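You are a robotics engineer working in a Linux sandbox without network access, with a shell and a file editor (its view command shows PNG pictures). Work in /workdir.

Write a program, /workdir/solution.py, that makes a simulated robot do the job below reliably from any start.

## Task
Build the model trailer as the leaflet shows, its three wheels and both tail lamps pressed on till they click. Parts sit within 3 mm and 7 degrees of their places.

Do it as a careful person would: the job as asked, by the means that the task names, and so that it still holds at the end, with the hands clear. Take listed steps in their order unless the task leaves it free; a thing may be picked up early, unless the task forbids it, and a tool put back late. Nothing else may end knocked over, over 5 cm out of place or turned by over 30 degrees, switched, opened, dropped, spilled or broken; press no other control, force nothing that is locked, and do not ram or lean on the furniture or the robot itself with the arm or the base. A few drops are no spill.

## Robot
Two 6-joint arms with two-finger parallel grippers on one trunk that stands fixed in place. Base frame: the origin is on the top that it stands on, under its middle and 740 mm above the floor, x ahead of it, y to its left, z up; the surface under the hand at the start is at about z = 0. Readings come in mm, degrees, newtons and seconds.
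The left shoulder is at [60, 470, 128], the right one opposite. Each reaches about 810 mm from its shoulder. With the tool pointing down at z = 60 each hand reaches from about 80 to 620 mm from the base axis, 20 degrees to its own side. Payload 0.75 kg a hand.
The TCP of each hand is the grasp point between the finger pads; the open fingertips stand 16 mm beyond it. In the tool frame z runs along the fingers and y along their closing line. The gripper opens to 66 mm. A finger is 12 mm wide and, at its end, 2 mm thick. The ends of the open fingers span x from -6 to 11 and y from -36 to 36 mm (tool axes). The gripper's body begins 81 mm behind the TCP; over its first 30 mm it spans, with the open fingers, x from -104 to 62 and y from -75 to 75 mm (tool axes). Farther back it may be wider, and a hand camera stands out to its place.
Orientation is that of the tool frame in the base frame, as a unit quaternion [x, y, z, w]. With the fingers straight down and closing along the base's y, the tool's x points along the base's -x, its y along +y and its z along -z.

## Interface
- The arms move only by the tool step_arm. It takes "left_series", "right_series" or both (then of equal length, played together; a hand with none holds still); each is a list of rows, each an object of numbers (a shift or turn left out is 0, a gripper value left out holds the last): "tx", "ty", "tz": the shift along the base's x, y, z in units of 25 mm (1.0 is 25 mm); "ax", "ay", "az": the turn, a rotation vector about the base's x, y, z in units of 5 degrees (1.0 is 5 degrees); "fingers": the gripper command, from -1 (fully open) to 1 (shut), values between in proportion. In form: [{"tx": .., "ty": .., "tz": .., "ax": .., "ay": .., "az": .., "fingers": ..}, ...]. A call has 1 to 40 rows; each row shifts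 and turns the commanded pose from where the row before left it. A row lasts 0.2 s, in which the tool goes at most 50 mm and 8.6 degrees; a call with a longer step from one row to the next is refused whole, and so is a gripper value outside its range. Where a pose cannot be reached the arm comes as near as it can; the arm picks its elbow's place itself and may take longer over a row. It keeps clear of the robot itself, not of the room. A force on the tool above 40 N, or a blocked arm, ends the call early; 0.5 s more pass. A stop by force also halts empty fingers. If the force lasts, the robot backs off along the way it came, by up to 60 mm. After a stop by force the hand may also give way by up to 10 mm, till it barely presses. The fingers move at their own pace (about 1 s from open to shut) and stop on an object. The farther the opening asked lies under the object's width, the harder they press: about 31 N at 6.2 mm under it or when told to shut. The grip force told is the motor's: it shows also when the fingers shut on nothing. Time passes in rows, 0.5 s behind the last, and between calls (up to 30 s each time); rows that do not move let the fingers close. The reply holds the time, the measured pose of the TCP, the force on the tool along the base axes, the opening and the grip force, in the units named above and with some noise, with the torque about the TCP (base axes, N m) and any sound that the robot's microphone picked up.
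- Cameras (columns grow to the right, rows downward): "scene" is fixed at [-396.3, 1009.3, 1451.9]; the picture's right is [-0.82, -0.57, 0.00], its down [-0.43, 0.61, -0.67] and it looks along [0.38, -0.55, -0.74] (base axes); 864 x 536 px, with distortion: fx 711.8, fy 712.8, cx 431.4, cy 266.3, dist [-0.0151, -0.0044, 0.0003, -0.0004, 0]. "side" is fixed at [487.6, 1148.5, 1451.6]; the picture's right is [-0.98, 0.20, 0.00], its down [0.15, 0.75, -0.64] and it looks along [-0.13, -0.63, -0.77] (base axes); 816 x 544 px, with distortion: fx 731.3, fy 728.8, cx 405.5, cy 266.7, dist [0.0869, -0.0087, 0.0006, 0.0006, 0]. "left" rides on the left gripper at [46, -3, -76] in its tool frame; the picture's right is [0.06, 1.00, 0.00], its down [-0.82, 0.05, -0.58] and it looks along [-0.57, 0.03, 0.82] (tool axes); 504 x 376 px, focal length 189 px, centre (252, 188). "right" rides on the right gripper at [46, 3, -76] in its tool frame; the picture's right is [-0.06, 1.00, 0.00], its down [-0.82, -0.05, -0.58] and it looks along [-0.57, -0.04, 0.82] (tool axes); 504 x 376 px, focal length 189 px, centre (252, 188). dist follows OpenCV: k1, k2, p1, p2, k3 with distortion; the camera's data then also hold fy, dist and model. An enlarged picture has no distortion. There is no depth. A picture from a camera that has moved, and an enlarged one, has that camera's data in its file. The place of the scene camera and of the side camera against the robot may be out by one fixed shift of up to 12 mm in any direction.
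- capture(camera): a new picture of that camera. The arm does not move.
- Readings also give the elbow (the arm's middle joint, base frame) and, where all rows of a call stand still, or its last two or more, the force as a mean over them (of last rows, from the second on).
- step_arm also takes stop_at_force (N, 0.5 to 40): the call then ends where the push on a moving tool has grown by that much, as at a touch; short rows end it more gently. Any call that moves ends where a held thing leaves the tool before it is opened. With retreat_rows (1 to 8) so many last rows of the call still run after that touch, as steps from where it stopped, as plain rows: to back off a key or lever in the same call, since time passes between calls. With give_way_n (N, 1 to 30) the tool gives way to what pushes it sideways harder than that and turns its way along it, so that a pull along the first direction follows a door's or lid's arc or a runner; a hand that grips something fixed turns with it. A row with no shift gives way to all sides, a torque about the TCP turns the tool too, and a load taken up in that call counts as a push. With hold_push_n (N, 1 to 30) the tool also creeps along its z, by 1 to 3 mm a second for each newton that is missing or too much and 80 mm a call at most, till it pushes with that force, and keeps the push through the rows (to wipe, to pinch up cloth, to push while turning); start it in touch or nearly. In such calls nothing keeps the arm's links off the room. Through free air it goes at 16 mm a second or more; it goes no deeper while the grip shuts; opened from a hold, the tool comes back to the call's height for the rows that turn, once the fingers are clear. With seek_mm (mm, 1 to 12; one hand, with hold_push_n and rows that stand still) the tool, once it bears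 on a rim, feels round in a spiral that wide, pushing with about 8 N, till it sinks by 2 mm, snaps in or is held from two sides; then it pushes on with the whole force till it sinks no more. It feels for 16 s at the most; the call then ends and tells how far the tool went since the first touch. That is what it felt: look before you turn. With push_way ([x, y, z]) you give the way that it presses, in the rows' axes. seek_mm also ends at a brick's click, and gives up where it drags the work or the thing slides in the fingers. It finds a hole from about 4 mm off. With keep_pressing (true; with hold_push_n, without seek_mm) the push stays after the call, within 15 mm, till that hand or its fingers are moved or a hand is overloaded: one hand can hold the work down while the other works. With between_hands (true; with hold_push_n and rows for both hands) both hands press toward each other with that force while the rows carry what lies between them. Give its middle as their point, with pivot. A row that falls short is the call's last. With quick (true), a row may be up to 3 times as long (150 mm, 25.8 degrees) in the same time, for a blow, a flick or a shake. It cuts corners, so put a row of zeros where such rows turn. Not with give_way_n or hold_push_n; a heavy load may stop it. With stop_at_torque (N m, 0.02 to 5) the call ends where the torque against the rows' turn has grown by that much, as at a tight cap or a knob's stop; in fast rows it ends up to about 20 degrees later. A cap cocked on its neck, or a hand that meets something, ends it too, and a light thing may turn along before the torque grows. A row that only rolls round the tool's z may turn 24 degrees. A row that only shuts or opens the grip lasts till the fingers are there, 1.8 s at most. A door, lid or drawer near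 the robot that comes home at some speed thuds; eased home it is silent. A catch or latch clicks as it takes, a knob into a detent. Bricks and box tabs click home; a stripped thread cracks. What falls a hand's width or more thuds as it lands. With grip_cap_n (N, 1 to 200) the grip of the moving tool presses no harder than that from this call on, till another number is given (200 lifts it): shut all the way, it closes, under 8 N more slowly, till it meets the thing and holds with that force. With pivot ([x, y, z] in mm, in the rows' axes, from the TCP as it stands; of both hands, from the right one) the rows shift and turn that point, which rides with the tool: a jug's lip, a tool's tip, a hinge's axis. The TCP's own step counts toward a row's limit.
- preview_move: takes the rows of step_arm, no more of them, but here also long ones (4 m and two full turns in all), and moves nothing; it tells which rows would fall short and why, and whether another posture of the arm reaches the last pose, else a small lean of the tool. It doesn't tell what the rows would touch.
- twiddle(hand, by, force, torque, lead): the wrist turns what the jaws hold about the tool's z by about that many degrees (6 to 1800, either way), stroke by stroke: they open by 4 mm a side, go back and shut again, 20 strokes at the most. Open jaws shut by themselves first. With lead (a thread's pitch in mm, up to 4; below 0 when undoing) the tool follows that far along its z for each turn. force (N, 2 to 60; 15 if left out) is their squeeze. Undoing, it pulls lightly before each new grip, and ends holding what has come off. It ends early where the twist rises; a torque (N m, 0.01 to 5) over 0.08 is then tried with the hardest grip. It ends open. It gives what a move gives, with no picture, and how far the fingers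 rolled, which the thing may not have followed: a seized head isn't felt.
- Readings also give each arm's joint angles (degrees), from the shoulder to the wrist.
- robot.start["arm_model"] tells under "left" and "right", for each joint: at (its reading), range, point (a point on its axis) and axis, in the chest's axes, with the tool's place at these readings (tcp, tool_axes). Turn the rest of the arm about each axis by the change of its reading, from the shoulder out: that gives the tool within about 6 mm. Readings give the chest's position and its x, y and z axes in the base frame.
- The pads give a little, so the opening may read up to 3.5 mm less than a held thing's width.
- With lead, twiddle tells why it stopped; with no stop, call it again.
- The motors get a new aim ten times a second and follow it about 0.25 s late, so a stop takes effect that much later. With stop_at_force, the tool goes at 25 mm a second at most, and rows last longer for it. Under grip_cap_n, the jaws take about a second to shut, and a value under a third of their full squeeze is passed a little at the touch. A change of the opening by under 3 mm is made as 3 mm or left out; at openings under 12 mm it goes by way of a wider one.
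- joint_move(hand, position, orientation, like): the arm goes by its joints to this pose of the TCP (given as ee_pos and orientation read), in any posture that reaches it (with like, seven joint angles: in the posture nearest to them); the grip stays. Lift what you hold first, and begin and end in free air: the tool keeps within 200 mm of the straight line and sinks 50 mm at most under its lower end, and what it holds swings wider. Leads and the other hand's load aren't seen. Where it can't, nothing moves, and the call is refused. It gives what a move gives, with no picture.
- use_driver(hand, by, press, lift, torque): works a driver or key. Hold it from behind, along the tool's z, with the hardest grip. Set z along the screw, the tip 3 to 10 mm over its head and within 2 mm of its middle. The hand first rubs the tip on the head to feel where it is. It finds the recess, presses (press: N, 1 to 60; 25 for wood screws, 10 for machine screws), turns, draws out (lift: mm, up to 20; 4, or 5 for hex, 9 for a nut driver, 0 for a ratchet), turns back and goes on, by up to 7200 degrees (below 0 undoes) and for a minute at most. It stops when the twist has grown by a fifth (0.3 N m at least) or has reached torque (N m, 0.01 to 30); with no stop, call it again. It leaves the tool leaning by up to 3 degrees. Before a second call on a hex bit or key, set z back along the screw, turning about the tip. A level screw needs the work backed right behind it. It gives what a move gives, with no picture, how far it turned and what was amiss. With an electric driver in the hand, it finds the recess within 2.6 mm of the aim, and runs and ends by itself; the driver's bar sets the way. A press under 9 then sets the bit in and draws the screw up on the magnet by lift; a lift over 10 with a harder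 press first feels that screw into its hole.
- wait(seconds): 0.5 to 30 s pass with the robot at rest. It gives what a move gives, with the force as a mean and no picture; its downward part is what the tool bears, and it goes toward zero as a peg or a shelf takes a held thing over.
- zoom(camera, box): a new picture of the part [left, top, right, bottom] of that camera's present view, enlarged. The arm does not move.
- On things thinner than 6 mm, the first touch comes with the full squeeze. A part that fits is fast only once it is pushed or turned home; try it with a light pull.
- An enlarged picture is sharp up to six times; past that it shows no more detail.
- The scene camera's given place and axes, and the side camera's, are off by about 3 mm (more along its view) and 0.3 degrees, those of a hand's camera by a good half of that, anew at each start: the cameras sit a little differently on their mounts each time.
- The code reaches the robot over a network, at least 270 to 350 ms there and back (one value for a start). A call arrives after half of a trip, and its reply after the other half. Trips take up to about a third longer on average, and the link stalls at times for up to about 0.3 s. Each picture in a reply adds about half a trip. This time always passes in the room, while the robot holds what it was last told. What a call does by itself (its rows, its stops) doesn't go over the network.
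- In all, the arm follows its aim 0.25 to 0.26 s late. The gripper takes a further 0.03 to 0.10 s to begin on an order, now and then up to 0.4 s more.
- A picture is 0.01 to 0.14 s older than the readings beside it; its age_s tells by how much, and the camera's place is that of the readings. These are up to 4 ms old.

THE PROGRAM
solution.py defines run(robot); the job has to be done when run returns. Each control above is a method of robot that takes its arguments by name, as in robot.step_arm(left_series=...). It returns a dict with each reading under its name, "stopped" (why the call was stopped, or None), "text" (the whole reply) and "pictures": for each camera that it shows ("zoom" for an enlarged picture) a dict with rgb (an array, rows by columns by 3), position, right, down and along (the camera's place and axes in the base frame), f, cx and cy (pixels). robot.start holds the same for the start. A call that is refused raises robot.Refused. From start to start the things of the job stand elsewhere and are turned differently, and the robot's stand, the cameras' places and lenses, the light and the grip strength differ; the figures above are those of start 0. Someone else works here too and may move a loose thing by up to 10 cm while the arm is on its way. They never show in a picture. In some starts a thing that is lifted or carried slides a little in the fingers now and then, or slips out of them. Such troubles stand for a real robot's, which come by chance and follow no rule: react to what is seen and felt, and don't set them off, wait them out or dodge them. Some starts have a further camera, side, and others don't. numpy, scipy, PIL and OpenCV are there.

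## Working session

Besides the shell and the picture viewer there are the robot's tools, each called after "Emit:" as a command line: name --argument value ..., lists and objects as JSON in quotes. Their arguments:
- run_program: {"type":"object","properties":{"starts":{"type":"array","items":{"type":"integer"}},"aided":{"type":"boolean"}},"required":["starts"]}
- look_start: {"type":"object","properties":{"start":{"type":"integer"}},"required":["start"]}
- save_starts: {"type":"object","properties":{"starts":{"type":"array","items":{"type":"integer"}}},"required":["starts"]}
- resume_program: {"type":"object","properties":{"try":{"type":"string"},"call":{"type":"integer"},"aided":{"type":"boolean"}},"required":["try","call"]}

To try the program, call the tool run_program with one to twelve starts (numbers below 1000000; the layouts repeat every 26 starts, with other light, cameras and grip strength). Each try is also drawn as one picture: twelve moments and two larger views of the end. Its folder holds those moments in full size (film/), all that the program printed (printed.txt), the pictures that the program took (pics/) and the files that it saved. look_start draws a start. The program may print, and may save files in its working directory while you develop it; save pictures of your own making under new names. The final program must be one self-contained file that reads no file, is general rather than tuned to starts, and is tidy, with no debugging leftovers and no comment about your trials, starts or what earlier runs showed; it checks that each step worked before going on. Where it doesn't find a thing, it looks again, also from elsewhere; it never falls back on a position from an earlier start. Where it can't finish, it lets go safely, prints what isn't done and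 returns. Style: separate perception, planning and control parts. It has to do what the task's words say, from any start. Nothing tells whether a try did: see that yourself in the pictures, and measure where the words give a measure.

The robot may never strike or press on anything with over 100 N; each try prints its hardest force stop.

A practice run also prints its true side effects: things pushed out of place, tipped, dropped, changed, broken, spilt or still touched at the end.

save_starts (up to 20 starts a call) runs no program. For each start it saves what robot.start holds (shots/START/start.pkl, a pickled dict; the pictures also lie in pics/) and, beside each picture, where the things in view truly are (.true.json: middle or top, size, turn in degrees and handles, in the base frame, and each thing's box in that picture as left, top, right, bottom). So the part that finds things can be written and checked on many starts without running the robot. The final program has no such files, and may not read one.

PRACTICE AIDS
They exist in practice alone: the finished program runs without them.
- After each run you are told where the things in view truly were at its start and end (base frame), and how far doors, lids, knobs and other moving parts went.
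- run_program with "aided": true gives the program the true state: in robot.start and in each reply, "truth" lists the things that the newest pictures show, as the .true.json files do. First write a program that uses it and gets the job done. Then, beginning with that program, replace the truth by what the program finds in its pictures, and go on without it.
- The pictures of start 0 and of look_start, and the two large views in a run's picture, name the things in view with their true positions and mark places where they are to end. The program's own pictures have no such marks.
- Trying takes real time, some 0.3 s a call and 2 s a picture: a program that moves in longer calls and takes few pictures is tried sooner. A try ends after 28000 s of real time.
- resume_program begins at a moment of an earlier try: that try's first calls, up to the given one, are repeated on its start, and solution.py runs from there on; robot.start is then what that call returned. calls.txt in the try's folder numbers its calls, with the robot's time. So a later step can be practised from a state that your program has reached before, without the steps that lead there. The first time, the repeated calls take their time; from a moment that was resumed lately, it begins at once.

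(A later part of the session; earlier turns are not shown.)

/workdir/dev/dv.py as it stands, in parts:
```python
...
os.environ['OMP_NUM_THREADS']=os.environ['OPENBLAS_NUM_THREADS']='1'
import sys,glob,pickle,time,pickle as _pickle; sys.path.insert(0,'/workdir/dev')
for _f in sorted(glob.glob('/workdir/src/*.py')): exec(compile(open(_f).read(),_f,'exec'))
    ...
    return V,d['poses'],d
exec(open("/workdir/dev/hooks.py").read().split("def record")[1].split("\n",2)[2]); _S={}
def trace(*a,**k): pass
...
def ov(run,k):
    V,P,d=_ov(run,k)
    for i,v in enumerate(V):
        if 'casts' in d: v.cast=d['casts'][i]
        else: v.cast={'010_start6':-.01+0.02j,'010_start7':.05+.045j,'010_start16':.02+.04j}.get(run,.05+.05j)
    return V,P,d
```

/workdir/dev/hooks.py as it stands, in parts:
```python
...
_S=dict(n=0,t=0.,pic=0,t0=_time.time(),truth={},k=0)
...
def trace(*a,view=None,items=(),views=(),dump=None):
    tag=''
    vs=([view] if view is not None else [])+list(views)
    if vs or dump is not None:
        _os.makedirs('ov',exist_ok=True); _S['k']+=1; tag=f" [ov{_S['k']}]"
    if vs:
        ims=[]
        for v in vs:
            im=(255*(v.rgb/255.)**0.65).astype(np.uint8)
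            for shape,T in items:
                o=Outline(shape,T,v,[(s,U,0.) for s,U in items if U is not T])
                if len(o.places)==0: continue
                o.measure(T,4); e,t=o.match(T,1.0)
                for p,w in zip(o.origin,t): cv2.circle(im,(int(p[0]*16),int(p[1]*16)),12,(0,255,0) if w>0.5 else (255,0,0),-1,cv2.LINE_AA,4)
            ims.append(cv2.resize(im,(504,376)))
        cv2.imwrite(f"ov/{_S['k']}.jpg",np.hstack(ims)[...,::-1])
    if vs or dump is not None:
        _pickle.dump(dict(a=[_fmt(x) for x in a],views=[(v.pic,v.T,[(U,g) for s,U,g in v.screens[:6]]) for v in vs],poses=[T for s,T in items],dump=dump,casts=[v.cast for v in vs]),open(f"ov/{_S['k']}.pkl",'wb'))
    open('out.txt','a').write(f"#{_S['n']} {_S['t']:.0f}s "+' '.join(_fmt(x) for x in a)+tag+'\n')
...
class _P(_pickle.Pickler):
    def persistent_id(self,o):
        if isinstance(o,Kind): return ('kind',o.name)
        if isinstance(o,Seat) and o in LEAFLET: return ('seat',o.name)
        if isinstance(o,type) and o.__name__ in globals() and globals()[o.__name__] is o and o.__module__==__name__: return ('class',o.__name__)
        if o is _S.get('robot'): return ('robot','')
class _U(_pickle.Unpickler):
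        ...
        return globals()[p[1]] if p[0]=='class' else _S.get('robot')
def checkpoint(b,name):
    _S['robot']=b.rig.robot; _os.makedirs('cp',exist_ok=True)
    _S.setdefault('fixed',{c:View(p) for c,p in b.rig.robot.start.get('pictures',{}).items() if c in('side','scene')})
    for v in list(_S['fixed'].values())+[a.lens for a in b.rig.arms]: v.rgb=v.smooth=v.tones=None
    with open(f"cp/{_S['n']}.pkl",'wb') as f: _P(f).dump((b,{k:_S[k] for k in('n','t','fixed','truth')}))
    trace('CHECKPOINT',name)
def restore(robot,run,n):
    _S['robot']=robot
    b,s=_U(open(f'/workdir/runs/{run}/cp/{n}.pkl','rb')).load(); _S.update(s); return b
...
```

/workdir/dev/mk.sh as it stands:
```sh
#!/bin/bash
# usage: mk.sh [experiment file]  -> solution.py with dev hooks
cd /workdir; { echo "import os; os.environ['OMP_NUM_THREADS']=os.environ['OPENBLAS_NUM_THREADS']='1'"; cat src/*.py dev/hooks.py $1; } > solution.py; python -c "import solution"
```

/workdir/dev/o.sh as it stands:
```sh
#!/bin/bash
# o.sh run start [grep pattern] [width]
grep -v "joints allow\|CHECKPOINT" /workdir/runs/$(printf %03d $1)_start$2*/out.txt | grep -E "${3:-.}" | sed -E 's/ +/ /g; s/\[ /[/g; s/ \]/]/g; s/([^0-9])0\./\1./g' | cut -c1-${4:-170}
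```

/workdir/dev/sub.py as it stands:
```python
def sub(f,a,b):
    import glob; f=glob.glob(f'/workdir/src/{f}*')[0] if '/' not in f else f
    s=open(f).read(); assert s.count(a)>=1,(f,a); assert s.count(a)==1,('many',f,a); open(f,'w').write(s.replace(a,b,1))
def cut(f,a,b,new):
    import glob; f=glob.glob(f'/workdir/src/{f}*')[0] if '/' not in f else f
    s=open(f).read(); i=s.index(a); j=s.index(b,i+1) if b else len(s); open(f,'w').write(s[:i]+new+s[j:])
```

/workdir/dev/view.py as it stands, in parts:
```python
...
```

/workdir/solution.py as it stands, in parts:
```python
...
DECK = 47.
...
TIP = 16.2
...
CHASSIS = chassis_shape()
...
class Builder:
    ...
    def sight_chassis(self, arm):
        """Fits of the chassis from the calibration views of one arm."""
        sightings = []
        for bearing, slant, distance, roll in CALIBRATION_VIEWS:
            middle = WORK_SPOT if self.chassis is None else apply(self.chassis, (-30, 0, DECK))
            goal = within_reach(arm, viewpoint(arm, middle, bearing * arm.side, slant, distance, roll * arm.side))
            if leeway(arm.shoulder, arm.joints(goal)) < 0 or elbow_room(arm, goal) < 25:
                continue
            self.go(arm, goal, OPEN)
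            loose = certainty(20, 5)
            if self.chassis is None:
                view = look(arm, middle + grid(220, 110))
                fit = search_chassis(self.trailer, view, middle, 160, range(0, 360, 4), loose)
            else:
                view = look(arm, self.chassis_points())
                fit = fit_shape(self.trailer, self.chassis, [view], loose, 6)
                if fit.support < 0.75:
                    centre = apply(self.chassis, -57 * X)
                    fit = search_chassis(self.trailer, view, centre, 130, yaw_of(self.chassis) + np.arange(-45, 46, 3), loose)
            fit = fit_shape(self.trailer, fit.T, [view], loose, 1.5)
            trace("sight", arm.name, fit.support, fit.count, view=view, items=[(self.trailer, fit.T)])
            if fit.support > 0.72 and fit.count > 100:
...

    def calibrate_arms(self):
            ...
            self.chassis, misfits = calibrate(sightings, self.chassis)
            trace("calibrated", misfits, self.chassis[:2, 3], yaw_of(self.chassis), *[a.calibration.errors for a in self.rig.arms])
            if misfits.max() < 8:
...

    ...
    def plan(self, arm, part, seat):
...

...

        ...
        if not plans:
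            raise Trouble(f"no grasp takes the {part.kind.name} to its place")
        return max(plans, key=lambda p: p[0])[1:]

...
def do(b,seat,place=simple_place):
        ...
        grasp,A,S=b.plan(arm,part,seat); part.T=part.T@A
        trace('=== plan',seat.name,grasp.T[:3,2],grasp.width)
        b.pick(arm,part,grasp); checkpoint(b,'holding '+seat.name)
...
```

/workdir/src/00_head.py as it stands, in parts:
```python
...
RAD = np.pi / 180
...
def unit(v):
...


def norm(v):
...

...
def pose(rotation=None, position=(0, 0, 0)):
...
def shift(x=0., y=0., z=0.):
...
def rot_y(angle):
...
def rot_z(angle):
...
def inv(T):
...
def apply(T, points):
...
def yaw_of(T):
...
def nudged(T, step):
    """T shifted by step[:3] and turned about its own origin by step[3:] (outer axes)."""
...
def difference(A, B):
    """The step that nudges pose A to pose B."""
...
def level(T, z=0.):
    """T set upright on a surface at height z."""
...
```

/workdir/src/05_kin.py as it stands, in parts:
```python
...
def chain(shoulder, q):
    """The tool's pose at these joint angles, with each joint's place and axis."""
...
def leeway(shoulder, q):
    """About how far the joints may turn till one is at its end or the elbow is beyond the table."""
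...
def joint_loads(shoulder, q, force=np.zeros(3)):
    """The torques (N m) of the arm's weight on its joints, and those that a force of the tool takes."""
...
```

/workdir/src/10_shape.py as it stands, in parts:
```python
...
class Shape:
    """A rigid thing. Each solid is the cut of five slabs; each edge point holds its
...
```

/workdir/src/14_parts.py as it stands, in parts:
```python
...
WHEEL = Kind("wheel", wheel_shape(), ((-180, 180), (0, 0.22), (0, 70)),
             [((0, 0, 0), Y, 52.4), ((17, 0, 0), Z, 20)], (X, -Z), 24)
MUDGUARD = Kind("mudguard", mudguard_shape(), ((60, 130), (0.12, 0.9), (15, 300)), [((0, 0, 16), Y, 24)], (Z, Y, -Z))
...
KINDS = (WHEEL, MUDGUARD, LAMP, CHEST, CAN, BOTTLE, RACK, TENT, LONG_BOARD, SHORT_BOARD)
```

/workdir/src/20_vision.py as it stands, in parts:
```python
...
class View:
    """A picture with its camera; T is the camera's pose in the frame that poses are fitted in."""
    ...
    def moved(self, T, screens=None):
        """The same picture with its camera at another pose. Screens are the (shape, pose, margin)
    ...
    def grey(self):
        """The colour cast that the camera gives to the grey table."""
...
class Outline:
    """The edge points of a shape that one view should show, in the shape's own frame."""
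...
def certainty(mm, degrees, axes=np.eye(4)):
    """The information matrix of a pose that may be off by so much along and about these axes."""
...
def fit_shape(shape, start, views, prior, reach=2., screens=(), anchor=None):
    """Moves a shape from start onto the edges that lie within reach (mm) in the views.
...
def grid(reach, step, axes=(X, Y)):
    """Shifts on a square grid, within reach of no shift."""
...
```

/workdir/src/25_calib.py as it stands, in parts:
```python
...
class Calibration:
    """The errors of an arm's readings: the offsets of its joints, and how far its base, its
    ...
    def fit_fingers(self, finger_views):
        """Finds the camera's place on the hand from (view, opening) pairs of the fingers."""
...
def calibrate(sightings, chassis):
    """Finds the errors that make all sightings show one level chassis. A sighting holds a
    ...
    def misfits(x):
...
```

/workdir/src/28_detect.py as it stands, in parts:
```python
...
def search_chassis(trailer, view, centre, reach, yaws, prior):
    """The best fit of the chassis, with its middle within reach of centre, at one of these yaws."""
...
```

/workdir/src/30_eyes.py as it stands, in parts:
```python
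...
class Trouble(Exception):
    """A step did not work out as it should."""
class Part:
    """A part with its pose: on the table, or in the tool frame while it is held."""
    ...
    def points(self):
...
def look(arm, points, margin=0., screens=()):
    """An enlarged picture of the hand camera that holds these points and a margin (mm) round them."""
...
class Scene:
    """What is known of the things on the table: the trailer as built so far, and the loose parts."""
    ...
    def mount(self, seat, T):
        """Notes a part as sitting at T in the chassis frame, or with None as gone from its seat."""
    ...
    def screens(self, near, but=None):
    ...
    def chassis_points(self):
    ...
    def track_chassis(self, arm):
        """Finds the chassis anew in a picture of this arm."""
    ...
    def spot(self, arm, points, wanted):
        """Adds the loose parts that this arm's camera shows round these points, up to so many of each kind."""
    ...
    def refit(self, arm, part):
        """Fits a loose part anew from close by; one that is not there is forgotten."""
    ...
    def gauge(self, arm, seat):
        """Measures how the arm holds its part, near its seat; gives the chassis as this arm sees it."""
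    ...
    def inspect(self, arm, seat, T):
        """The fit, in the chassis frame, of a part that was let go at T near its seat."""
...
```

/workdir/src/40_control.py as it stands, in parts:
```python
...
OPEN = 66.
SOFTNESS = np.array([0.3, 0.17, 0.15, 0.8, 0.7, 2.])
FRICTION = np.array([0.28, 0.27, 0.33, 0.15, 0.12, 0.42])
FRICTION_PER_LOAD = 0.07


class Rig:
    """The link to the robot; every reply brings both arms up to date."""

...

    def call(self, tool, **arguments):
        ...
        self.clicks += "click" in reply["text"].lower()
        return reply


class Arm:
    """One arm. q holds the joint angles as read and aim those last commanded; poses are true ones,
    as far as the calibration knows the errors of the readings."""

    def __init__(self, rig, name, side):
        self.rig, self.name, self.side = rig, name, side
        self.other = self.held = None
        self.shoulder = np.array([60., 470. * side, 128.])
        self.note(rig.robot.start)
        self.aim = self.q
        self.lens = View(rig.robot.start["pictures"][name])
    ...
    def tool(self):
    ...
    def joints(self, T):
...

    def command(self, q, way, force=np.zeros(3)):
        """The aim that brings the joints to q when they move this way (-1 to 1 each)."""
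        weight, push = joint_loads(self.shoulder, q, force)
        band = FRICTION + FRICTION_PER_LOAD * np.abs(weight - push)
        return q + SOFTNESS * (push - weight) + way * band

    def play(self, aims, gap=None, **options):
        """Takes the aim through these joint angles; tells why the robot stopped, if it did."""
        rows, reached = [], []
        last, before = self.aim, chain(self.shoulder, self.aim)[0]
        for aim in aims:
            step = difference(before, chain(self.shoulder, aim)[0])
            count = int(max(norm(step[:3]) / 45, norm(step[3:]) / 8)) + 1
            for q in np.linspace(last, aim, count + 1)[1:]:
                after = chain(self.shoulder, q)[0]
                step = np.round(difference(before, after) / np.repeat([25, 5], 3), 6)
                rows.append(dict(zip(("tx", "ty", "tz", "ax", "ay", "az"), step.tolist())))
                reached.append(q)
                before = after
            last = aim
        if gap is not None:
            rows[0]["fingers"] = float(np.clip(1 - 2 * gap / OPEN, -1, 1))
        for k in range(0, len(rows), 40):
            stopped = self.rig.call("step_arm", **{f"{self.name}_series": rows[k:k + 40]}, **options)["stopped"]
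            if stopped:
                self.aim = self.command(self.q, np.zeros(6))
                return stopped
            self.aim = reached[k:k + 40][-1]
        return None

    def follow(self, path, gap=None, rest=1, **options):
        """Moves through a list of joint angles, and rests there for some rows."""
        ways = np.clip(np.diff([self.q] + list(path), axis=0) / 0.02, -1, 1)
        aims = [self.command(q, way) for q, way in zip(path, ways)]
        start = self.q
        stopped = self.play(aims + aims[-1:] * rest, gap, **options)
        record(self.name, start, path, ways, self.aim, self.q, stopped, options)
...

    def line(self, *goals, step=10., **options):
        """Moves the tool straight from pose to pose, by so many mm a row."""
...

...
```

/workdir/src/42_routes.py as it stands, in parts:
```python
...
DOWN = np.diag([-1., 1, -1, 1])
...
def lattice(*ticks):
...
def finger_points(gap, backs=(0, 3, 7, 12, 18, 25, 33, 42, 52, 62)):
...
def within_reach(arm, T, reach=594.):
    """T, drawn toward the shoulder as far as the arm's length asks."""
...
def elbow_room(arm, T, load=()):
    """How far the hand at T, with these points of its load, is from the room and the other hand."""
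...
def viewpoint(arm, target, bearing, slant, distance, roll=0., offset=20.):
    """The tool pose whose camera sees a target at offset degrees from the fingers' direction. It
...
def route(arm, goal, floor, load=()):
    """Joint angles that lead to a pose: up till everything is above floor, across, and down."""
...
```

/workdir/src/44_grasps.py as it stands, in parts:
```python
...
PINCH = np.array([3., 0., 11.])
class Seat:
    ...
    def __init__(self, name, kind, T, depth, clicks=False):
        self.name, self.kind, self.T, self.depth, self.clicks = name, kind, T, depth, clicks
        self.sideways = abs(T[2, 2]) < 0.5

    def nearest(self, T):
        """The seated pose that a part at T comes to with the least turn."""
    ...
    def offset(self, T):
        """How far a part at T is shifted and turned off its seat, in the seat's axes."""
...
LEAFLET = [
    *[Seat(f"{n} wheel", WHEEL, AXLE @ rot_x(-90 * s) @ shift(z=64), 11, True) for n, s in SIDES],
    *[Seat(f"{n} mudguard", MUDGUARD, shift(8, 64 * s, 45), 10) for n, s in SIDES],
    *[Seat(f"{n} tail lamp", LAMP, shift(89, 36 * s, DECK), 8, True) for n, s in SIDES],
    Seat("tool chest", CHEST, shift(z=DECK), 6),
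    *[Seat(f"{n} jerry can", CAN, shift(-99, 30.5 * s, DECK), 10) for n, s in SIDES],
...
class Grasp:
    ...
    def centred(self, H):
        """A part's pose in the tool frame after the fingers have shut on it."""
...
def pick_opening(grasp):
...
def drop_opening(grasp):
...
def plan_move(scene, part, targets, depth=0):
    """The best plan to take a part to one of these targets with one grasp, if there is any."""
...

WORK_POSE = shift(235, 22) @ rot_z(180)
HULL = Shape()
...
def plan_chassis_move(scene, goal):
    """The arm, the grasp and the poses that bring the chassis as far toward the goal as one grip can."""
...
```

```bash
cd /workdir; cat > /tmp/e.py <<'E'
import sys; sys.path.insert(0,'/workdir/dev')
from sub import *
sub('14','((17, 0, 0), Z, 20)','((18, 0, 0), Z, 20)')
sub('44','shift(235, 22) @','shift(225, 22) @')
sub('44','''        self.sideways = abs(T[2, 2]) < 0.5
''','''        self.sideways = abs(T[2, 2]) < 0.5
        self.short = 3. if self.sideways else 0.
''')
cut('40','    def command(','    def line(','''    def command(self, q, way, force=np.zeros(3)):
        """The aim that brings the joints to q when they move this way (-1 to 1 each)."""
        weight, push = joint_loads(self.shoulder, q, force)
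        band = FRICTION + FRICTION_PER_LOAD * np.abs(weight - push)
        return q + SOFTNESS * (push - weight) + way * band

    def rows(self, aims):
        """The rows of step_arm that take the aim through these joint angles, each with where it ends."""
        rows = []
        last, before = self.aim, chain(self.shoulder, self.aim)[0]
        for aim in aims:
            step = difference(before, chain(self.shoulder, aim)[0])
            count = int(max(norm(step[:3]) / 45, norm(step[3:]) / 8)) + 1
            for q in np.linspace(last, aim, count + 1)[1:]:
                after = chain(self.shoulder, q)[0]
                step = np.round(difference(before, after) / np.repeat([25, 5], 3), 6)
                rows.append((dict(zip(("tx", "ty", "tz", "ax", "ay", "az"), step.tolist())), q))
                before = after
            last = aim
        return rows

    def play(self, aims, gap=None):
        rows = self.rows(aims)
        if gap is not None:
            rows[0][0]["fingers"] = finger_order(gap)
        for k in range(0, len(rows), 40):
            self.rig.step({self: rows[k:k + 40]})

    def follow(self, path, gap=None, rest=1):
        """Moves through a list of joint angles, and rests there for some rows."""
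        ways = np.clip(np.diff([self.q] + list(path), axis=0) / 0.02, -1, 1)
        aims = [self.command(q, way) for q, way in zip(path, ways)]
        self.way = ways[-1]
        self.play(aims + aims[-1:] * rest, gap)

''')
cut('40','    def line(',None,'''    def line(self, *goals, step=10.):
        """Moves the tool straight from pose to pose, by so many mm a row."""
        path = []
        for start, goal in zip((self.tool, *goals), goals):
            way = difference(start, goal)
            count = int(max(norm(way[:3]) / step, norm(way[3:]) / 6)) + 1
            shares = [min(0.5 / count, 1.5 / (norm(way) + 1e-6))] + list(np.arange(1, count + 1) / count)
            path += [self.joints(nudged(start, way * share)) for share in shares]
        self.follow(path)

    def inch(self, point, *steps):
        """Nudges a point of the tool by small steps, one after the other. The base and the elbow,
        whose steps are coarse, are left stuck in their friction."""
        _, places, axes = chain(self.shoulder, self.q + self.calibration.errors[Calibration.JOINTS])
        slopes = np.hstack([np.cross(axes, point - places) * RAD, 0.2 * axes])[FINE].T
        band = self.command(self.q, 1) - self.command(self.q, 0)
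        aims = [self.aim]
        for step in steps:
            change = np.zeros(6)
            change[FINE] = np.linalg.lstsq(slopes, step * np.repeat([1, 0.2], 3), rcond=None)[0]
            way = np.clip(self.way + change / (0.15 * band + 0.03), -1, 1) * FINE
            aims.append(aims[-1] + change + band * (way - self.way) * np.where(FINE, SURE_FRICTION, 1))
            self.way = way
        self.play(aims[1:] + aims[-1:])

    def pushing(self, goal, forces):
        """The aims that press toward a pose with each of these forces."""
        q = self.joints(goal)
        self.way = np.clip((self.joints(shift(*unit(forces[-1])) @ goal) - q) / 0.03, -1, 1)
        return [self.command(q, self.way, force) for force in forces]

    def set_aim(self, aim):
        T = chain(self.shoulder, aim)[0]
        self.rig.call("joint_move", hand=self.name, position=T[:3, 3].tolist(),
                      orientation=Rotation.from_matrix(T[:3, :3]).as_quat().tolist())
        self.aim = aim

    def relax(self):
        """Sets the aim anew, so that the arm stays where it is and presses on nothing."""
        self.way = np.zeros(6)
        self.set_aim(self.command(self.q, self.way))

    def grip(self, gap):
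        self.rig.step({self: [({"fingers": finger_order(gap)}, self.aim)]})


''')
sub('40','''class Rig:''','''def finger_order(gap):
    return float(np.clip(1 - 2 * gap / OPEN, -1, 1))


class Rig:''')
sub('40','FRICTION_PER_LOAD = 0.07','''FRICTION_PER_LOAD = 0.07
SURE_FRICTION = np.array([0.8, 0.85, 0.8, 0.5, 0.35, 0.6])
FINE = np.array([False, True, False, True, True, True])''')
sub('40','''        return reply

''','''        return reply

    def step(self, rows):
        """Plays the rows of one arm, or as many of both."""
        stopped = self.call("step_arm", **{f"{arm.name}_series": [row for row, _ in rows[arm]] for arm in rows})["stopped"]
        for arm in rows:
            arm.aim = rows[arm][-1][1]
            if stopped:
                arm.relax()
        if stopped:
            raise Trouble(f"the robot stopped: {stopped}")

''')
E
python /tmp/e.py
cat > src/50_handling.py <<'E'
# =============================================================================
# Control: the moves of the hands
# =============================================================================

WORK_SPOT = np.array([290., 0., DECK])
# Views of the chassis (bearing, slant, distance, roll) that work all joints of an arm.
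CALIBRATION_VIEWS = [(0, 42, 370, 0), (0, 25, 250, 0), (0, 15, 250, 90), (0, 5, 250, 155),
                     (35, 45, 290, 0), (0, 52, 270, 0), (-35, 45, 290, 0), (0, 15, 250, -90)]
# Views of the table (radius and azimuth from the shoulder, slant), the likeliest first.
SURVEY_VIEWS = [(190, 48, 0), (310, 35, 10), (390, 25, 36), (420, 22, 12), (400, 58, 20), (300, 0, 10),
                (320, 80, 25), (500, 30, 30), (500, 70, 30), (450, 0, 30), (200, 30, 20)]


def go(arm, goal, gap=None, floor=115.):
    arm.follow(route(arm, goal, floor, [arm.held.points] if arm.held else []), gap)


def park(arm):
    goal = shift(300, 400 * arm.side, 220) @ DOWN
    if norm(difference(arm.tool, goal)) > 20:
        go(arm, goal)


def watch(arm, point):
    """Lets an empty hand look at a point from its own side."""
    goal = viewpoint(arm, point, 0, 52, 260, offset=8)
    if norm(difference(arm.tool, goal)) > 25:
        go(arm, goal, OPEN, 100)


def measure_fingers(arm):
    views = []
    for gap in (20., OPEN):
        arm.grip(gap)
        views.append((look(arm, apply(arm.tool, finger_points(OPEN, (0, 10)))), gap))
    return arm.calibration.fit_fingers(views)


def sight_chassis(scene, arm):
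    """Fits of the chassis from the calibration views of one arm."""
    sightings = []
    loose = certainty(20, 5)
    for bearing, slant, distance, roll in CALIBRATION_VIEWS:
        middle = WORK_SPOT if scene.chassis is None else apply(scene.chassis, (-30, 0, DECK))
        goal = within_reach(arm, viewpoint(arm, middle, bearing * arm.side, slant, distance, roll * arm.side))
        if leeway(arm.shoulder, arm.joints(goal)) < 0 or elbow_room(arm, goal) < 25:
            continue
        go(arm, goal, OPEN)
        if scene.chassis is None:
            view = look(arm, middle + grid(220, 110))
            fit = search_chassis(scene.trailer, view, middle, 160, range(0, 360, 4), loose)
        else:
            view = look(arm, scene.chassis_points(), 5)
            fit = fit_shape(scene.trailer, scene.chassis, [view], loose, 6)
            if fit.support < 0.75:
                centre = apply(scene.chassis, CHASSIS_MIDDLE)
                fit = search_chassis(scene.trailer, view, centre, 130, yaw_of(scene.chassis) + np.arange(-60, 61, 3), loose)
        fit = fit_shape(scene.trailer, fit.T, [view], loose, 1.5)
        trace("sight", arm.name, fit.support, fit.count, view=view, items=[(scene.trailer, fit.T)])
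        if fit.support > 0.72 and fit.count > 100:
            sightings.append((arm.calibration, view, fit))
            scene.chassis = calibrate(sightings, level(fit.T))[0]
    if sightings:
        arm.cast = complex(np.mean([view.grey() for _, view, _ in sightings]))
    return sightings


def calibrate_arms(scene):
    for _ in range(3):
        sightings = []
        for arm in scene.arms:
            park(arm.other)
            park(arm)
            ok = measure_fingers(arm)
            trace("fingers", ok, arm.calibration.camera_shift)
            sightings += sight_chassis(scene, arm)
        scene.chassis, misfits = calibrate(sightings, scene.chassis)
        trace("calibrated", misfits.round(), scene.chassis[:2, 3], yaw_of(scene.chassis))
        if misfits.max() < 8:
            return


def survey(scene, missing):
    """Looks over the table with both hands till the function missing tells of no more parts to find."""
    for count, (radius, azimuth, slant) in enumerate(SURVEY_VIEWS):
        for arm in scene.arms[::-1]:
            if not any(missing().values()):
                return
            target = apply(shift(*arm.shoulder[:2]) @ rot_z(-azimuth * arm.side), radius * X)
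            go(arm, viewpoint(arm, target, 0, slant, 330, offset=10), OPEN)
            scene.spot(arm, apply(shift(*target) @ pose(arm.tool[:3, :3]), lattice((-110, 110), (-200, 200), (0,))), missing())


def bring_chassis(scene):
    """Lifts the chassis a little and sets it down in its working pose."""
    for _ in range(4):
        off = difference(scene.chassis, WORK_POSE)
        if norm(off[:2]) < 10 and abs(off[5]) < 5:
            return
        found = plan_chassis_move(scene, WORK_POSE)
        if not found:
            return
        arm, grasp, poses = found
        trace("bring", arm.name, grasp.width, grasp.T[:3, 2], len(poses), poses[-1][:3, 3], yaw_of(poses[-1]))
        park(arm.other)
        planned = scene.chassis
        go(arm, planned @ grasp.T @ shift(z=-60), OPEN)
        arm.set_aim(arm.aim)
        seen = scene.track_chassis(arm)
        if norm(difference(planned, scene.chassis)) > 8:
            continue
        arm.grip(pick_opening(grasp))
        arm.line(seen @ grasp.T @ shift(z=-15))
        arm.line(shift(z=-1) @ seen @ grasp.T, step=4)
        arm.grip(0)
        trace("gripped chassis", arm.gap, difference(seen @ grasp.T, arm.tool))
        if abs(arm.gap - grasp.width + 1) < 3:
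            hold = inv(scene.chassis) @ arm.tool
            arm.line(poses[0] @ hold, step=3)
            arm.follow([arm.joints(T @ hold) for T in poses[1:]])
            trace("carried", arm.gap, arm.force)
            arm.line(level(poses[-1], -1) @ hold, step=2)
            scene.chassis = level(poses[-1])
        arm.grip(pick_opening(grasp))
        arm.line(arm.tool @ shift(z=-60))
        arm.grip(OPEN)
        scene.track_chassis(arm)


def pick(scene, part, plan):
    arm, grasp = plan.arm, plan.grasp
    part.T = plan.source
    go(arm, part.T @ grasp.T @ shift(z=-40), OPEN)
    arm.set_aim(arm.aim)
    scene.refit(arm, part)
    if norm(difference(plan.source @ grasp.T, part.T @ grasp.T)) > 15:
        raise Trouble(f"the {part.kind.name} lies otherwise than it seemed")
    arm.grip(pick_opening(grasp))
    arm.line(part.T @ grasp.T @ shift(z=-22), part.T @ grasp.T, step=5)
    before = arm.tool
    arm.grip(0)
    trace("gripped", arm.gap, grasp.width, "miss", difference(before, part.T @ grasp.T), "moved", difference(before, arm.tool))
    if not -4 < arm.gap - grasp.width < 1.5:
        raise Trouble(f"the grip missed the {part.kind.name}")
    arm.held = Part(part.kind, grasp.centred(inv(arm.tool) @ part.T), grasp)
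    scene.loose.remove(part)
    arm.line(shift(z=25) @ arm.tool, step=5)


def seat_pose(arm, seat, chassis, out):
    """The tool's pose at which its part is so far out of its seat."""
    return chassis @ seat.nearest(inv(chassis) @ arm.tool @ arm.held.T) @ shift(z=out) @ inv(arm.held.T)


def seat_offset(arm, seat, chassis):
    return seat.offset(inv(chassis) @ arm.tool @ arm.held.T)


def enter(scene, arm, seat):
    """Lines the held part up with the mouth of its seat and slides it in a little way."""
    nose = shift(z=seat.kind.points[:, 2].min())
    chassis = scene.gauge(arm, seat)
    for attempt in range(8):
        arm.line(*(seat_pose(arm, seat, chassis, seat.depth + out) for out in (7, 2.5)), step=3)
        for count in range(5):
            chassis = scene.gauge(arm, seat)
            axis = (chassis @ seat.T)[:3, 2]
            lead = arm.tool @ arm.held.T @ nose
            miss = difference(lead, seat_pose(arm, seat, chassis, seat.depth) @ arm.held.T @ nose)
            gap = -miss[:3] @ axis
            miss[:3] += gap * axis
            error = norm(miss[:3]) + abs(miss[3:] @ axis) * RAD * seat.kind.radius
            trace("align", miss, "gap", gap, "error", error)
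            if error < 0.45 + 0.1 * count or count == 4:
                break
            arm.inch(lead[:3, 3], 0.85 * miss)
        travel = gap + min(seat.depth, 6)
        arm.inch(lead[:3, 3], *[np.concatenate([-axis * travel / 8, np.zeros(3)])] * 8)
        chassis = scene.gauge(arm, seat)
        sunk = seat.depth - seat_offset(arm, seat, chassis)[2]
        trace("ENTER", seat.name, attempt, "sunk", sunk)
        if sunk > 2.5:
            return chassis
    raise Trouble(f"the {seat.name} would not go in")


def slide_home(scene, arm, seat, chassis):
    down = -(chassis @ seat.T)[:3, 2]
    for force in (10, 18, 26) if seat.clicks else (2, 5):
        clicks = arm.rig.clicks
        goal = seat_pose(arm, seat, chassis, 0)
        if force in (2, 10):
            arm.line(goal, step=3)
        arm.play(arm.pushing(goal, np.outer((0.5, 0.7, 0.85, 1, 1), force * down)))
        trace("push", force, arm.force, arm.gap)
        chassis = scene.gauge(arm, seat)
        if arm.rig.clicks > clicks if seat.clicks else seat_offset(arm, seat, chassis)[2] < 0.8:
            break
    arm.relax()
    return chassis


def let_go(arm):
    """Opens the fingers and draws them off; gives the pose at which the part was left."""
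    held, T = arm.held, arm.tool @ arm.held.T
    arm.held = None
    arm.grip(drop_opening(held.grasp))
    arm.line(arm.tool @ shift(z=-35), step=5)
    arm.grip(OPEN)
    return T


def put_on(scene, seat, plan):
    arm = plan.arm
    hover = plan.target @ shift(z=seat.depth + 10 - seat.short) @ inv(arm.held.T)
    go(arm, shift(z=30) @ hover)
    before = scene.chassis
    arm.other.outlook = scene.track_chassis(arm.other) @ inv(scene.chassis)
    arm.outlook = np.eye(4)
    arm.set_aim(arm.aim)
    arm.line(scene.chassis @ inv(before) @ hover, step=7)
    chassis = enter(scene, arm, seat)
    checkpoint(scene, "entered " + seat.name)
    if seat.sideways:
        arm.line(seat_pose(arm, seat, chassis, seat.short), step=1.5)
    else:
        chassis = slide_home(scene, arm, seat, chassis)
    fit = scene.inspect(arm, seat, inv(chassis) @ let_go(arm))
    scene.mount(seat, fit.T)


def thumb_pose(point, way, slant):
    """The tool pose whose fingertips touch a point, leaning so far toward a level way."""
    return shift(*point) @ rot_z(np.arctan2(way[1], way[0]) / RAD) @ rot_y(-slant) @ DOWN @ shift(2, 0, -TIP)


def press_wheels(scene):
    """Presses the two side wheels on between the hands."""
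    rig = scene.arms[0].rig
    seats, goals, ways = {}, {}, {}
    for arm in scene.arms:
        seat = seats[arm] = max(LEAFLET[:2], key=lambda s: (scene.chassis @ s.T)[1, 3] * arm.side)
        wheel = scene.chassis @ scene.mounted[seat]
        ways[arm] = -(scene.chassis @ seat.T)[:3, 2]
        go(arm, thumb_pose(apply(wheel, 25 * Z), ways[arm], 32), 34)
        arm.set_aim(arm.aim)
    for arm in scene.arms:
        wheel = scene.track_chassis(arm) @ scene.mounted[seats[arm]]
        goals[arm] = thumb_pose(apply(wheel, 10 * Z), ways[arm], 32)
        arm.line(shift(*-2 * ways[arm]) @ goals[arm], step=3)
    checkpoint(scene, "at hubs")
    last = 0
    for force in (6, 12, 18, 24, 30):
        rig.step({arm: arm.rows(arm.pushing(goals[arm], np.outer(np.linspace(last, force, 6)[1:], ways[arm] - 0.06 * Z)))
                  for arm in scene.arms})
        last = force
        trace("squeeze", force, *[x for arm in scene.arms for x in (arm.force, difference(goals[arm], arm.tool)[:3])], rig.clicks,
              views=[look(a, apply(a.tool, PINCH), 50) for a in scene.arms])
        if rig.clicks >= 2:
            break
    rig.step({arm: arm.rows(arm.pushing(goals[arm], np.outer(np.linspace(last, -3, 6)[1:], ways[arm]))) for arm in scene.arms})
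    for arm in scene.arms:
        arm.line(shift(*-25 * ways[arm]) @ goals[arm], step=5)
        arm.grip(OPEN)
    for arm in scene.arms:
        scene.track_chassis(arm)
        scene.mount(seats[arm], None)
        scene.mount(seats[arm], scene.inspect(arm, seats[arm], seats[arm].T).T)


E
cat > src/60_job.py <<'E'
# =============================================================================
# The job
# =============================================================================

def missing_parts(scene):
    """How many parts of each kind are neither on the trailer nor known to lie somewhere."""
    known = [thing.kind for thing in [*scene.loose, *scene.mounted] + [arm.held for arm in scene.arms if arm.held]]
    return {kind: max(0, sum(seat.kind is kind for seat in LEAFLET) - known.count(kind)) for kind in KINDS}


def fit_part(scene, seat):
    parts = [part for part in scene.loose if part.kind is seat.kind]
    if not parts:
        for arm in scene.arms:
            park(arm)
        survey(scene, lambda: missing_parts(scene))
        parts = [part for part in scene.loose if part.kind is seat.kind]
    part = max(parts, key=lambda p: abs(p.middle[1]))
    plan = plan_move(scene, part, [scene.chassis @ seat.T @ shift(z=seat.short)], seat.depth)
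    if not plan:
        raise Trouble(f"no grasp takes the {part.kind.name} to its place")
    trace("=== plan", seat.name, plan.arm.name, plan.score, plan.grasp.width, plan.grasp.T[:3, 2], plan.arm.joints(plan.target @ plan.grasp.T).round())
    watch(plan.arm.other, plan.target[:3, 3] + 15 * Z)
    pick(scene, part, plan)
    put_on(scene, seat, plan)


E
cat > /tmp/e.py <<'E'
import sys; sys.path.insert(0,'/workdir/dev')
from sub import *
f='/workdir/dev/hooks.py'
cut(f,'def checkpoint(','def restore','''def checkpoint(b,name):
    rig=b.arms[0].rig; _S['robot']=rig.robot; _os.makedirs('cp',exist_ok=True)
    _S.setdefault('fixed',{c:View(p) for c,p in rig.robot.start.get('pictures',{}).items() if c in('side','scene')})
    for v in list(_S['fixed'].values())+[a.lens for a in rig.arms]: v.rgb=v.smooth=v.tones=None
    with open(f"cp/{_S['n']}.pkl",'wb') as f: _P(f).dump((b,{k:_S[k] for k in('n','t','fixed','truth')}))
    trace('CHECKPOINT',name)
''')
sub(f,"        if o is _S.get('robot')","        if o is CHASSIS: return ('class','CHASSIS')\n        if o is _S.get('robot')")
sub(f,"views=[(v.pic,v.T,[(U,g) for s,U,g in v.screens[:6]]) for v in vs],","views=[(v.pic,v.T,[(U,g) for s,U,g in v.screens[:6]]) for v in vs],more=[[(s.normals,s.bounds,U,g) for s,U,g in v.screens[6:]] for v in vs],")
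sub(f,"o=Outline(shape,T,v,[(s,U,0.) for s,U in items if U is not T])","o=Outline(shape,T,v.moved(v.T,[s for s in v.screens if s[0] is not shape]),[(s,U,0.) for s,U in items if U is not T])")
f='/workdir/dev/dv.py'
sub(f,"        if 'casts' in d:","        for n,b,U,g in d.get('more',[[]]*9)[i]: s=Shape(); s.normals,s.bounds=n,b; v.screens.append((s,U,g))\n        if 'casts' in d:")
E
python /tmp/e.py; cat > /tmp/x.py <<'E'
def attempt(scene,seat):
    for i in range(2):
        try: return fit_part(scene,seat)
        except Trouble as e:
            trace('TROUBLE',e)
            for arm in scene.arms:
                if arm.held or arm.gap<60: arm.held=None; arm.grip(min(OPEN,arm.gap+10)); arm.line(shift(z=40)@arm.tool)
def run(robot):
  try:
    scene=Scene(Rig(robot).arms); calibrate_arms(scene); survey(scene,lambda: missing_parts(scene)); trace('missing',{k.name:n for k,n in missing_parts(scene).items() if n}); checkpoint(scene,'surveyed')
    bring_chassis(scene); checkpoint(scene,'brought')
  except Exception: trace(_tb.format_exc())
E
dev/mk.sh /tmp/x.py
```

```text
(no output)
```

Emit:
run_program --starts '[0,3,4,14]'

```text
start 0: the program ran to its end; ended at 157 s after 79 calls; force stops 0; side effects: none; picture: runs/015_start0/film.png
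truly, at the start (base frame, mm): trailer chassis middle [226.0, -16.0, 46.0], turned 41.0 degrees; trailer mudguard middle [472.0, 371.0, 13.0], turned 97.0 degrees; long side board middle [370.0, 350.0, 22.0], turned -90.0 degrees; short end board middle [370.0, 224.0, 22.0], turned -90.0 degrees; jerry can middle [250.0, -220.0, 26.0], turned -125.0 degrees; trailer mudguard middle [157.0, 301.0, 13.0], turned 22.0 degrees; long side board middle [430.0, 350.0, 22.0], turned -90.0 degrees; short end board middle [430.0, 224.0, 22.0], turned -90.0 degrees; jerry can middle [172.0, -206.0, 20.0], turned -178.0 degrees; model gas bottle middle [143.0, -262.0, 19.0], turned 160.0 degrees; model tool chest middle [299.0, -262.0, 18.0], turned -87.0 degrees; roof rack middle [413.0, -326.0, 21.0], turned -87.0 degrees; roof tent case middle [306.0, -382.0, 16.0], turned -87.0 degrees; trailer wheel middle [235.0, 393.0, 32.0], turned -90.0 degrees; trailer wheel middle [235.0, 308.0, 32.0], turned -90.0 degrees; trailer wheel middle [235.0, 223.0, 32.0], turned -90.0 degrees
truly, at the end (base frame, mm): trailer chassis middle [226.0, -16.0, 46.0], turned 41.0 degrees; trailer mudguard middle [472.0, 371.0, 13.0], turned 97.0 degrees; long side board middle [370.0, 350.0, 22.0], turned -90.0 degrees; short end board middle [370.0, 224.0, 22.0], turned -90.0 degrees; jerry can middle [250.0, -220.0, 26.0], turned -125.0 degrees; trailer mudguard middle [157.0, 301.0, 13.0], turned 22.0 degrees; long side board middle [430.0, 350.0, 22.0], turned -90.0 degrees; short end board middle [430.0, 224.0, 22.0], turned -90.0 degrees; jerry can middle [172.0, -206.0, 20.0], turned -178.0 degrees; model gas bottle middle [143.0, -262.0, 19.0], turned 160.0 degrees; model tool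 chest middle [299.0, -262.0, 18.0], turned -87.0 degrees; roof rack middle [413.0, -326.0, 21.0], turned -87.0 degrees; roof tent case middle [306.0, -382.0, 16.0], turned -87.0 degrees; trailer wheel middle [235.0, 393.0, 32.0], turned -90.0 degrees; trailer wheel middle [235.0, 308.0, 32.0], turned -90.0 degrees; trailer wheel middle [235.0, 223.0, 32.0], turned -90.0 degrees

start 3: the program ran to its end; ended at 189 s after 86 calls; force stops 0; side effects: none; picture: runs/015_start3/film.png
truly, at the start (base frame, mm): trailer chassis middle [347.0, -32.0, 46.0], turned 33.0 degrees; trailer mudguard middle [350.0, 322.0, 15.0], turned -90.0 degrees; long side board middle [420.0, 300.0, 22.0], turned -90.0 degrees; short end board middle [420.0, 174.0, 22.0], turned -90.0 degrees; jerry can middle [266.0, -283.0, 26.0], turned -91.0 degrees; trailer mudguard middle [205.0, 283.0, 13.0], turned -156.0 degrees; long side board middle [480.0, 300.0, 22.0], turned -90.0 degrees; short end board middle [480.0, 174.0, 22.0], turned -90.0 degrees; jerry can middle [199.0, -277.0, 7.0], turned 100.0 degrees; model gas bottle middle [195.0, -307.0, 19.0], turned 84.0 degrees; model tool chest middle [330.0, -314.0, 18.0], turned -91.0 degrees; roof rack middle [439.0, -386.0, 21.0], turned -91.0 degrees; roof tent case middle [329.0, -434.0, 16.0], turned -91.0 degrees; trailer wheel middle [286.0, 343.0, 32.0], turned -90.0 degrees; trailer wheel middle [286.0, 258.0, 32.0], turned -90.0 degrees; trailer wheel middle [286.0, 173.0, 32.0], turned -90.0 degrees
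truly, at the end (base frame, mm): trailer chassis middle [347.0, -32.0, 46.0], turned 33.0 degrees; trailer mudguard middle [350.0, 322.0, 15.0], turned -90.0 degrees; long side board middle [420.0, 300.0, 22.0], turned -90.0 degrees; short end board middle [420.0, 174.0, 22.0], turned -90.0 degrees; jerry can middle [266.0, -283.0, 26.0], turned -91.0 degrees; trailer mudguard middle [205.0, 283.0, 13.0], turned -156.0 degrees; long side board middle [480.0, 300.0, 22.0], turned -90.0 degrees; short end board middle [480.0, 174.0, 22.0], turned -90.0 degrees; jerry can middle [199.0, -277.0, 7.0], turned 100.0 degrees; model gas bottle middle [195.0, -307.0, 19.0], turned 84.0 degrees; model tool chest middle [330.0, -314.0, 18.0], turned -91.0 degrees; roof rack middle [439.0, -386.0, 21.0], turned -91.0 degrees; roof tent case middle [329.0, -434.0, 16.0], turned -91.0 degrees; trailer wheel middle [286.0, 343.0, 32.0], turned -90.0 degrees; trailer wheel middle [286.0, 258.0, 32.0], turned -90.0 degrees; trailer wheel middle [286.0, 173.0, 32.0], turned -90.0 degrees

start 4: the program ran to its end; ended at 165 s after 80 calls; force stops 0; side effects: none; picture: runs/015_start4/film.png
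truly, at the start (base frame, mm): trailer chassis middle [339.0, 1.0, 46.0], turned -91.0 degrees; trailer mudguard middle [300.0, 372.0, 15.0], turned -90.0 degrees; long side board middle [370.0, 350.0, 22.0], turned -90.0 degrees; short end board middle [370.0, 224.0, 22.0], turned -90.0 degrees; jerry can middle [220.0, -230.0, 26.0], turned -90.0 degrees; trailer mudguard middle [153.0, 237.0, 13.0], turned -33.0 degrees; long side board middle [430.0, 350.0, 22.0], turned -90.0 degrees; short end board middle [430.0, 224.0, 22.0], turned -90.0 degrees; jerry can middle [167.0, -208.0, 20.0], turned 121.0 degrees; model gas bottle middle [220.0, -332.0, 25.0], turned -90.0 degrees; model tool chest middle [285.0, -260.0, 18.0], turned -90.0 degrees; roof rack middle [395.0, -330.0, 21.0], turned -90.0 degrees; roof tent case middle [285.0, -380.0, 16.0], turned -90.0 degrees; trailer wheel middle [235.0, 393.0, 32.0], turned -90.0 degrees; trailer wheel middle [235.0, 308.0, 32.0], turned -90.0 degrees; trailer wheel middle [235.0, 223.0, 32.0], turned -90.0 degrees
truly, at the end (base frame, mm): trailer chassis middle [339.0, 1.0, 46.0], turned -91.0 degrees; trailer mudguard middle [300.0, 372.0, 15.0], turned -90.0 degrees; long side board middle [370.0, 350.0, 22.0], turned -90.0 degrees; short end board middle [370.0, 224.0, 22.0], turned -90.0 degrees; jerry can middle [220.0, -230.0, 26.0], turned -90.0 degrees; trailer mudguard middle [153.0, 237.0, 13.0], turned -33.0 degrees; long side board middle [430.0, 350.0, 22.0], turned -90.0 degrees; short end board middle [430.0, 224.0, 22.0], turned -90.0 degrees; jerry can middle [167.0, -208.0, 20.0], turned 121.0 degrees; model gas bottle middle [220.0, -332.0, 25.0], turned -90.0 degrees; model tool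 chest middle [285.0, -260.0, 18.0], turned -90.0 degrees; roof rack middle [395.0, -330.0, 21.0], turned -90.0 degrees; roof tent case middle [285.0, -380.0, 16.0], turned -90.0 degrees; trailer wheel middle [235.0, 393.0, 32.0], turned -90.0 degrees; trailer wheel middle [235.0, 308.0, 32.0], turned -90.0 degrees; trailer wheel middle [235.0, 223.0, 32.0], turned -90.0 degrees

start 14: the program ran to its end; ended at 185 s after 92 calls; force stops 0; side effects: none; picture: runs/015_start14/film.png
truly, at the start (base frame, mm): trailer chassis middle [228.0, -30.0, 46.0], turned -3.0 degrees; trailer mudguard middle [250.0, 372.0, 15.0], turned -90.0 degrees; long side board middle [320.0, 350.0, 22.0], turned -90.0 degrees; short end board middle [320.0, 224.0, 22.0], turned -90.0 degrees; jerry can middle [182.0, -226.0, 26.0], turned -91.0 degrees; trailer mudguard middle [100.0, 259.0, 12.0], turned 47.0 degrees; long side board middle [380.0, 350.0, 22.0], turned -90.0 degrees; short end board middle [380.0, 224.0, 22.0], turned -90.0 degrees; jerry can middle [116.0, -209.0, 20.0], turned -58.0 degrees; model gas bottle middle [181.0, -328.0, 25.0], turned -91.0 degrees; model tool chest middle [247.0, -257.0, 18.0], turned -91.0 degrees; roof rack middle [356.0, -328.0, 21.0], turned -91.0 degrees; roof tent case middle [245.0, -377.0, 16.0], turned -91.0 degrees; trailer wheel middle [185.0, 393.0, 32.0], turned -90.0 degrees; trailer wheel middle [185.0, 308.0, 32.0], turned -90.0 degrees; trailer wheel middle [185.0, 223.0, 32.0], turned -90.0 degrees
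truly, at the end (base frame, mm): trailer chassis middle [228.0, -30.0, 46.0], turned -3.0 degrees; trailer mudguard middle [250.0, 372.0, 15.0], turned -90.0 degrees; long side board middle [320.0, 350.0, 22.0], turned -90.0 degrees; short end board middle [320.0, 224.0, 22.0], turned -90.0 degrees; jerry can middle [182.0, -226.0, 26.0], turned -91.0 degrees; trailer mudguard middle [100.0, 259.0, 12.0], turned 47.0 degrees; long side board middle [380.0, 350.0, 22.0], turned -90.0 degrees; short end board middle [380.0, 224.0, 22.0], turned -90.0 degrees; jerry can middle [116.0, -209.0, 20.0], turned -58.0 degrees; model gas bottle middle [181.0, -328.0, 25.0], turned -91.0 degrees; model tool chest middle [247.0, -257.0, 18.0], turned -91.0 degrees; roof rack middle [356.0, -328.0, 21.0], turned -91.0 degrees; roof tent case middle [245.0, -377.0, 16.0], turned -91.0 degrees; trailer wheel middle [185.0, 393.0, 32.0], turned -90.0 degrees; trailer wheel middle [185.0, 308.0, 32.0], turned -90.0 degrees; trailer wheel middle [185.0, 223.0, 32.0], turned -90.0 degrees
```

```bash
cd /workdir; for s in 0 3 4 14; do echo == $s; dev/o.sh 15 $s "calibrated|missing|bring|chassis|carried|track|TEXT|REFUS|rror|File" 150; done
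```

```text
== 0
#39 94s calibrated [2. 2. 1. 1. 3. 2. 2. 2. . 1. 1. 2. 1.] [279.29 20.] 40.32
#79 156s missing {}
 File "solution.py", line 1997, in run
 bring_chassis(scene); checkpoint(scene,'brought')
 File "solution.py", line 1716, in bring_chassis
 found = plan_chassis_move(scene, WORK_POSE)
 File "solution.py", line 1607, in plan_chassis_move
 for rank, (room, poses) in enumerate(chassis_paths(scene.chassis, goal, points)[:6]):
 File "solution.py", line 1596, in chassis_paths
ValueError: setting an array element with a sequence. The requested array has an inhomogeneous shape after 1 dimensions. The detected shape was (59,) 
== 3
#45 121s calibrated [2. 1. 2. 1. 1. 1. 1. 1. 2. . 1. 2. 3. 1. 1.] [392.8 -.88] 32.34
#86 188s missing {}
 File "solution.py", line 1997, in run
 bring_chassis(scene); checkpoint(scene,'brought')
 File "solution.py", line 1716, in bring_chassis
 found = plan_chassis_move(scene, WORK_POSE)
 File "solution.py", line 1607, in plan_chassis_move
 for rank, (room, poses) in enumerate(chassis_paths(scene.chassis, goal, points)[:6]):
 File "solution.py", line 1596, in chassis_paths
ValueError: setting an array element with a sequence. The requested array has an inhomogeneous shape after 1 dimensions. The detected shape was (59,) 
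== 4
#45 108s calibrated [2. 2. 1. 1. 1. 2. 2. 2. 1. 1. 1. 1. 1. 2. 2. 1.] [338.19 -54.94] -90.44
#80 161s missing {}
 File "solution.py", line 1997, in run
 bring_chassis(scene); checkpoint(scene,'brought')
 File "solution.py", line 1716, in bring_chassis
 found = plan_chassis_move(scene, WORK_POSE)
 File "solution.py", line 1607, in plan_chassis_move
 for rank, (room, poses) in enumerate(chassis_paths(scene.chassis, goal, points)[:6]):
 File "solution.py", line 1596, in chassis_paths
ValueError: setting an array element with a sequence. The requested array has an inhomogeneous shape after 1 dimensions. The detected shape was (59,) 
== 14
#43 100s calibrated [1. 1. 1. 2. 1. 1. 1. 1. 1. 1. 2. 1. 3. 1. 1.] [283.14 -32.86] -3.22
#91 184s TEXT stopped in row 23 (right hand): the arm was blocked (upper arm on something outside); the commanded pose is now the measured one the rig
#92 185s TEXT None hardest press of base, trunk or arm so far: 41 N
 File "solution.py", line 1996, in run
 scene=Scene(Rig(robot).arms); calibrate_arms(scene); survey(scene,lambda: missing_parts(scene)); trace('missing',{k.name:n for k,n in missing_parts(s
 File "solution.py", line 1706, in survey
 File "solution.py", line 1631, in go
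 File "solution.py", line 1277, in follow
 File "solution.py", line 1270, in play
 File "solution.py", line 1211, in step
```

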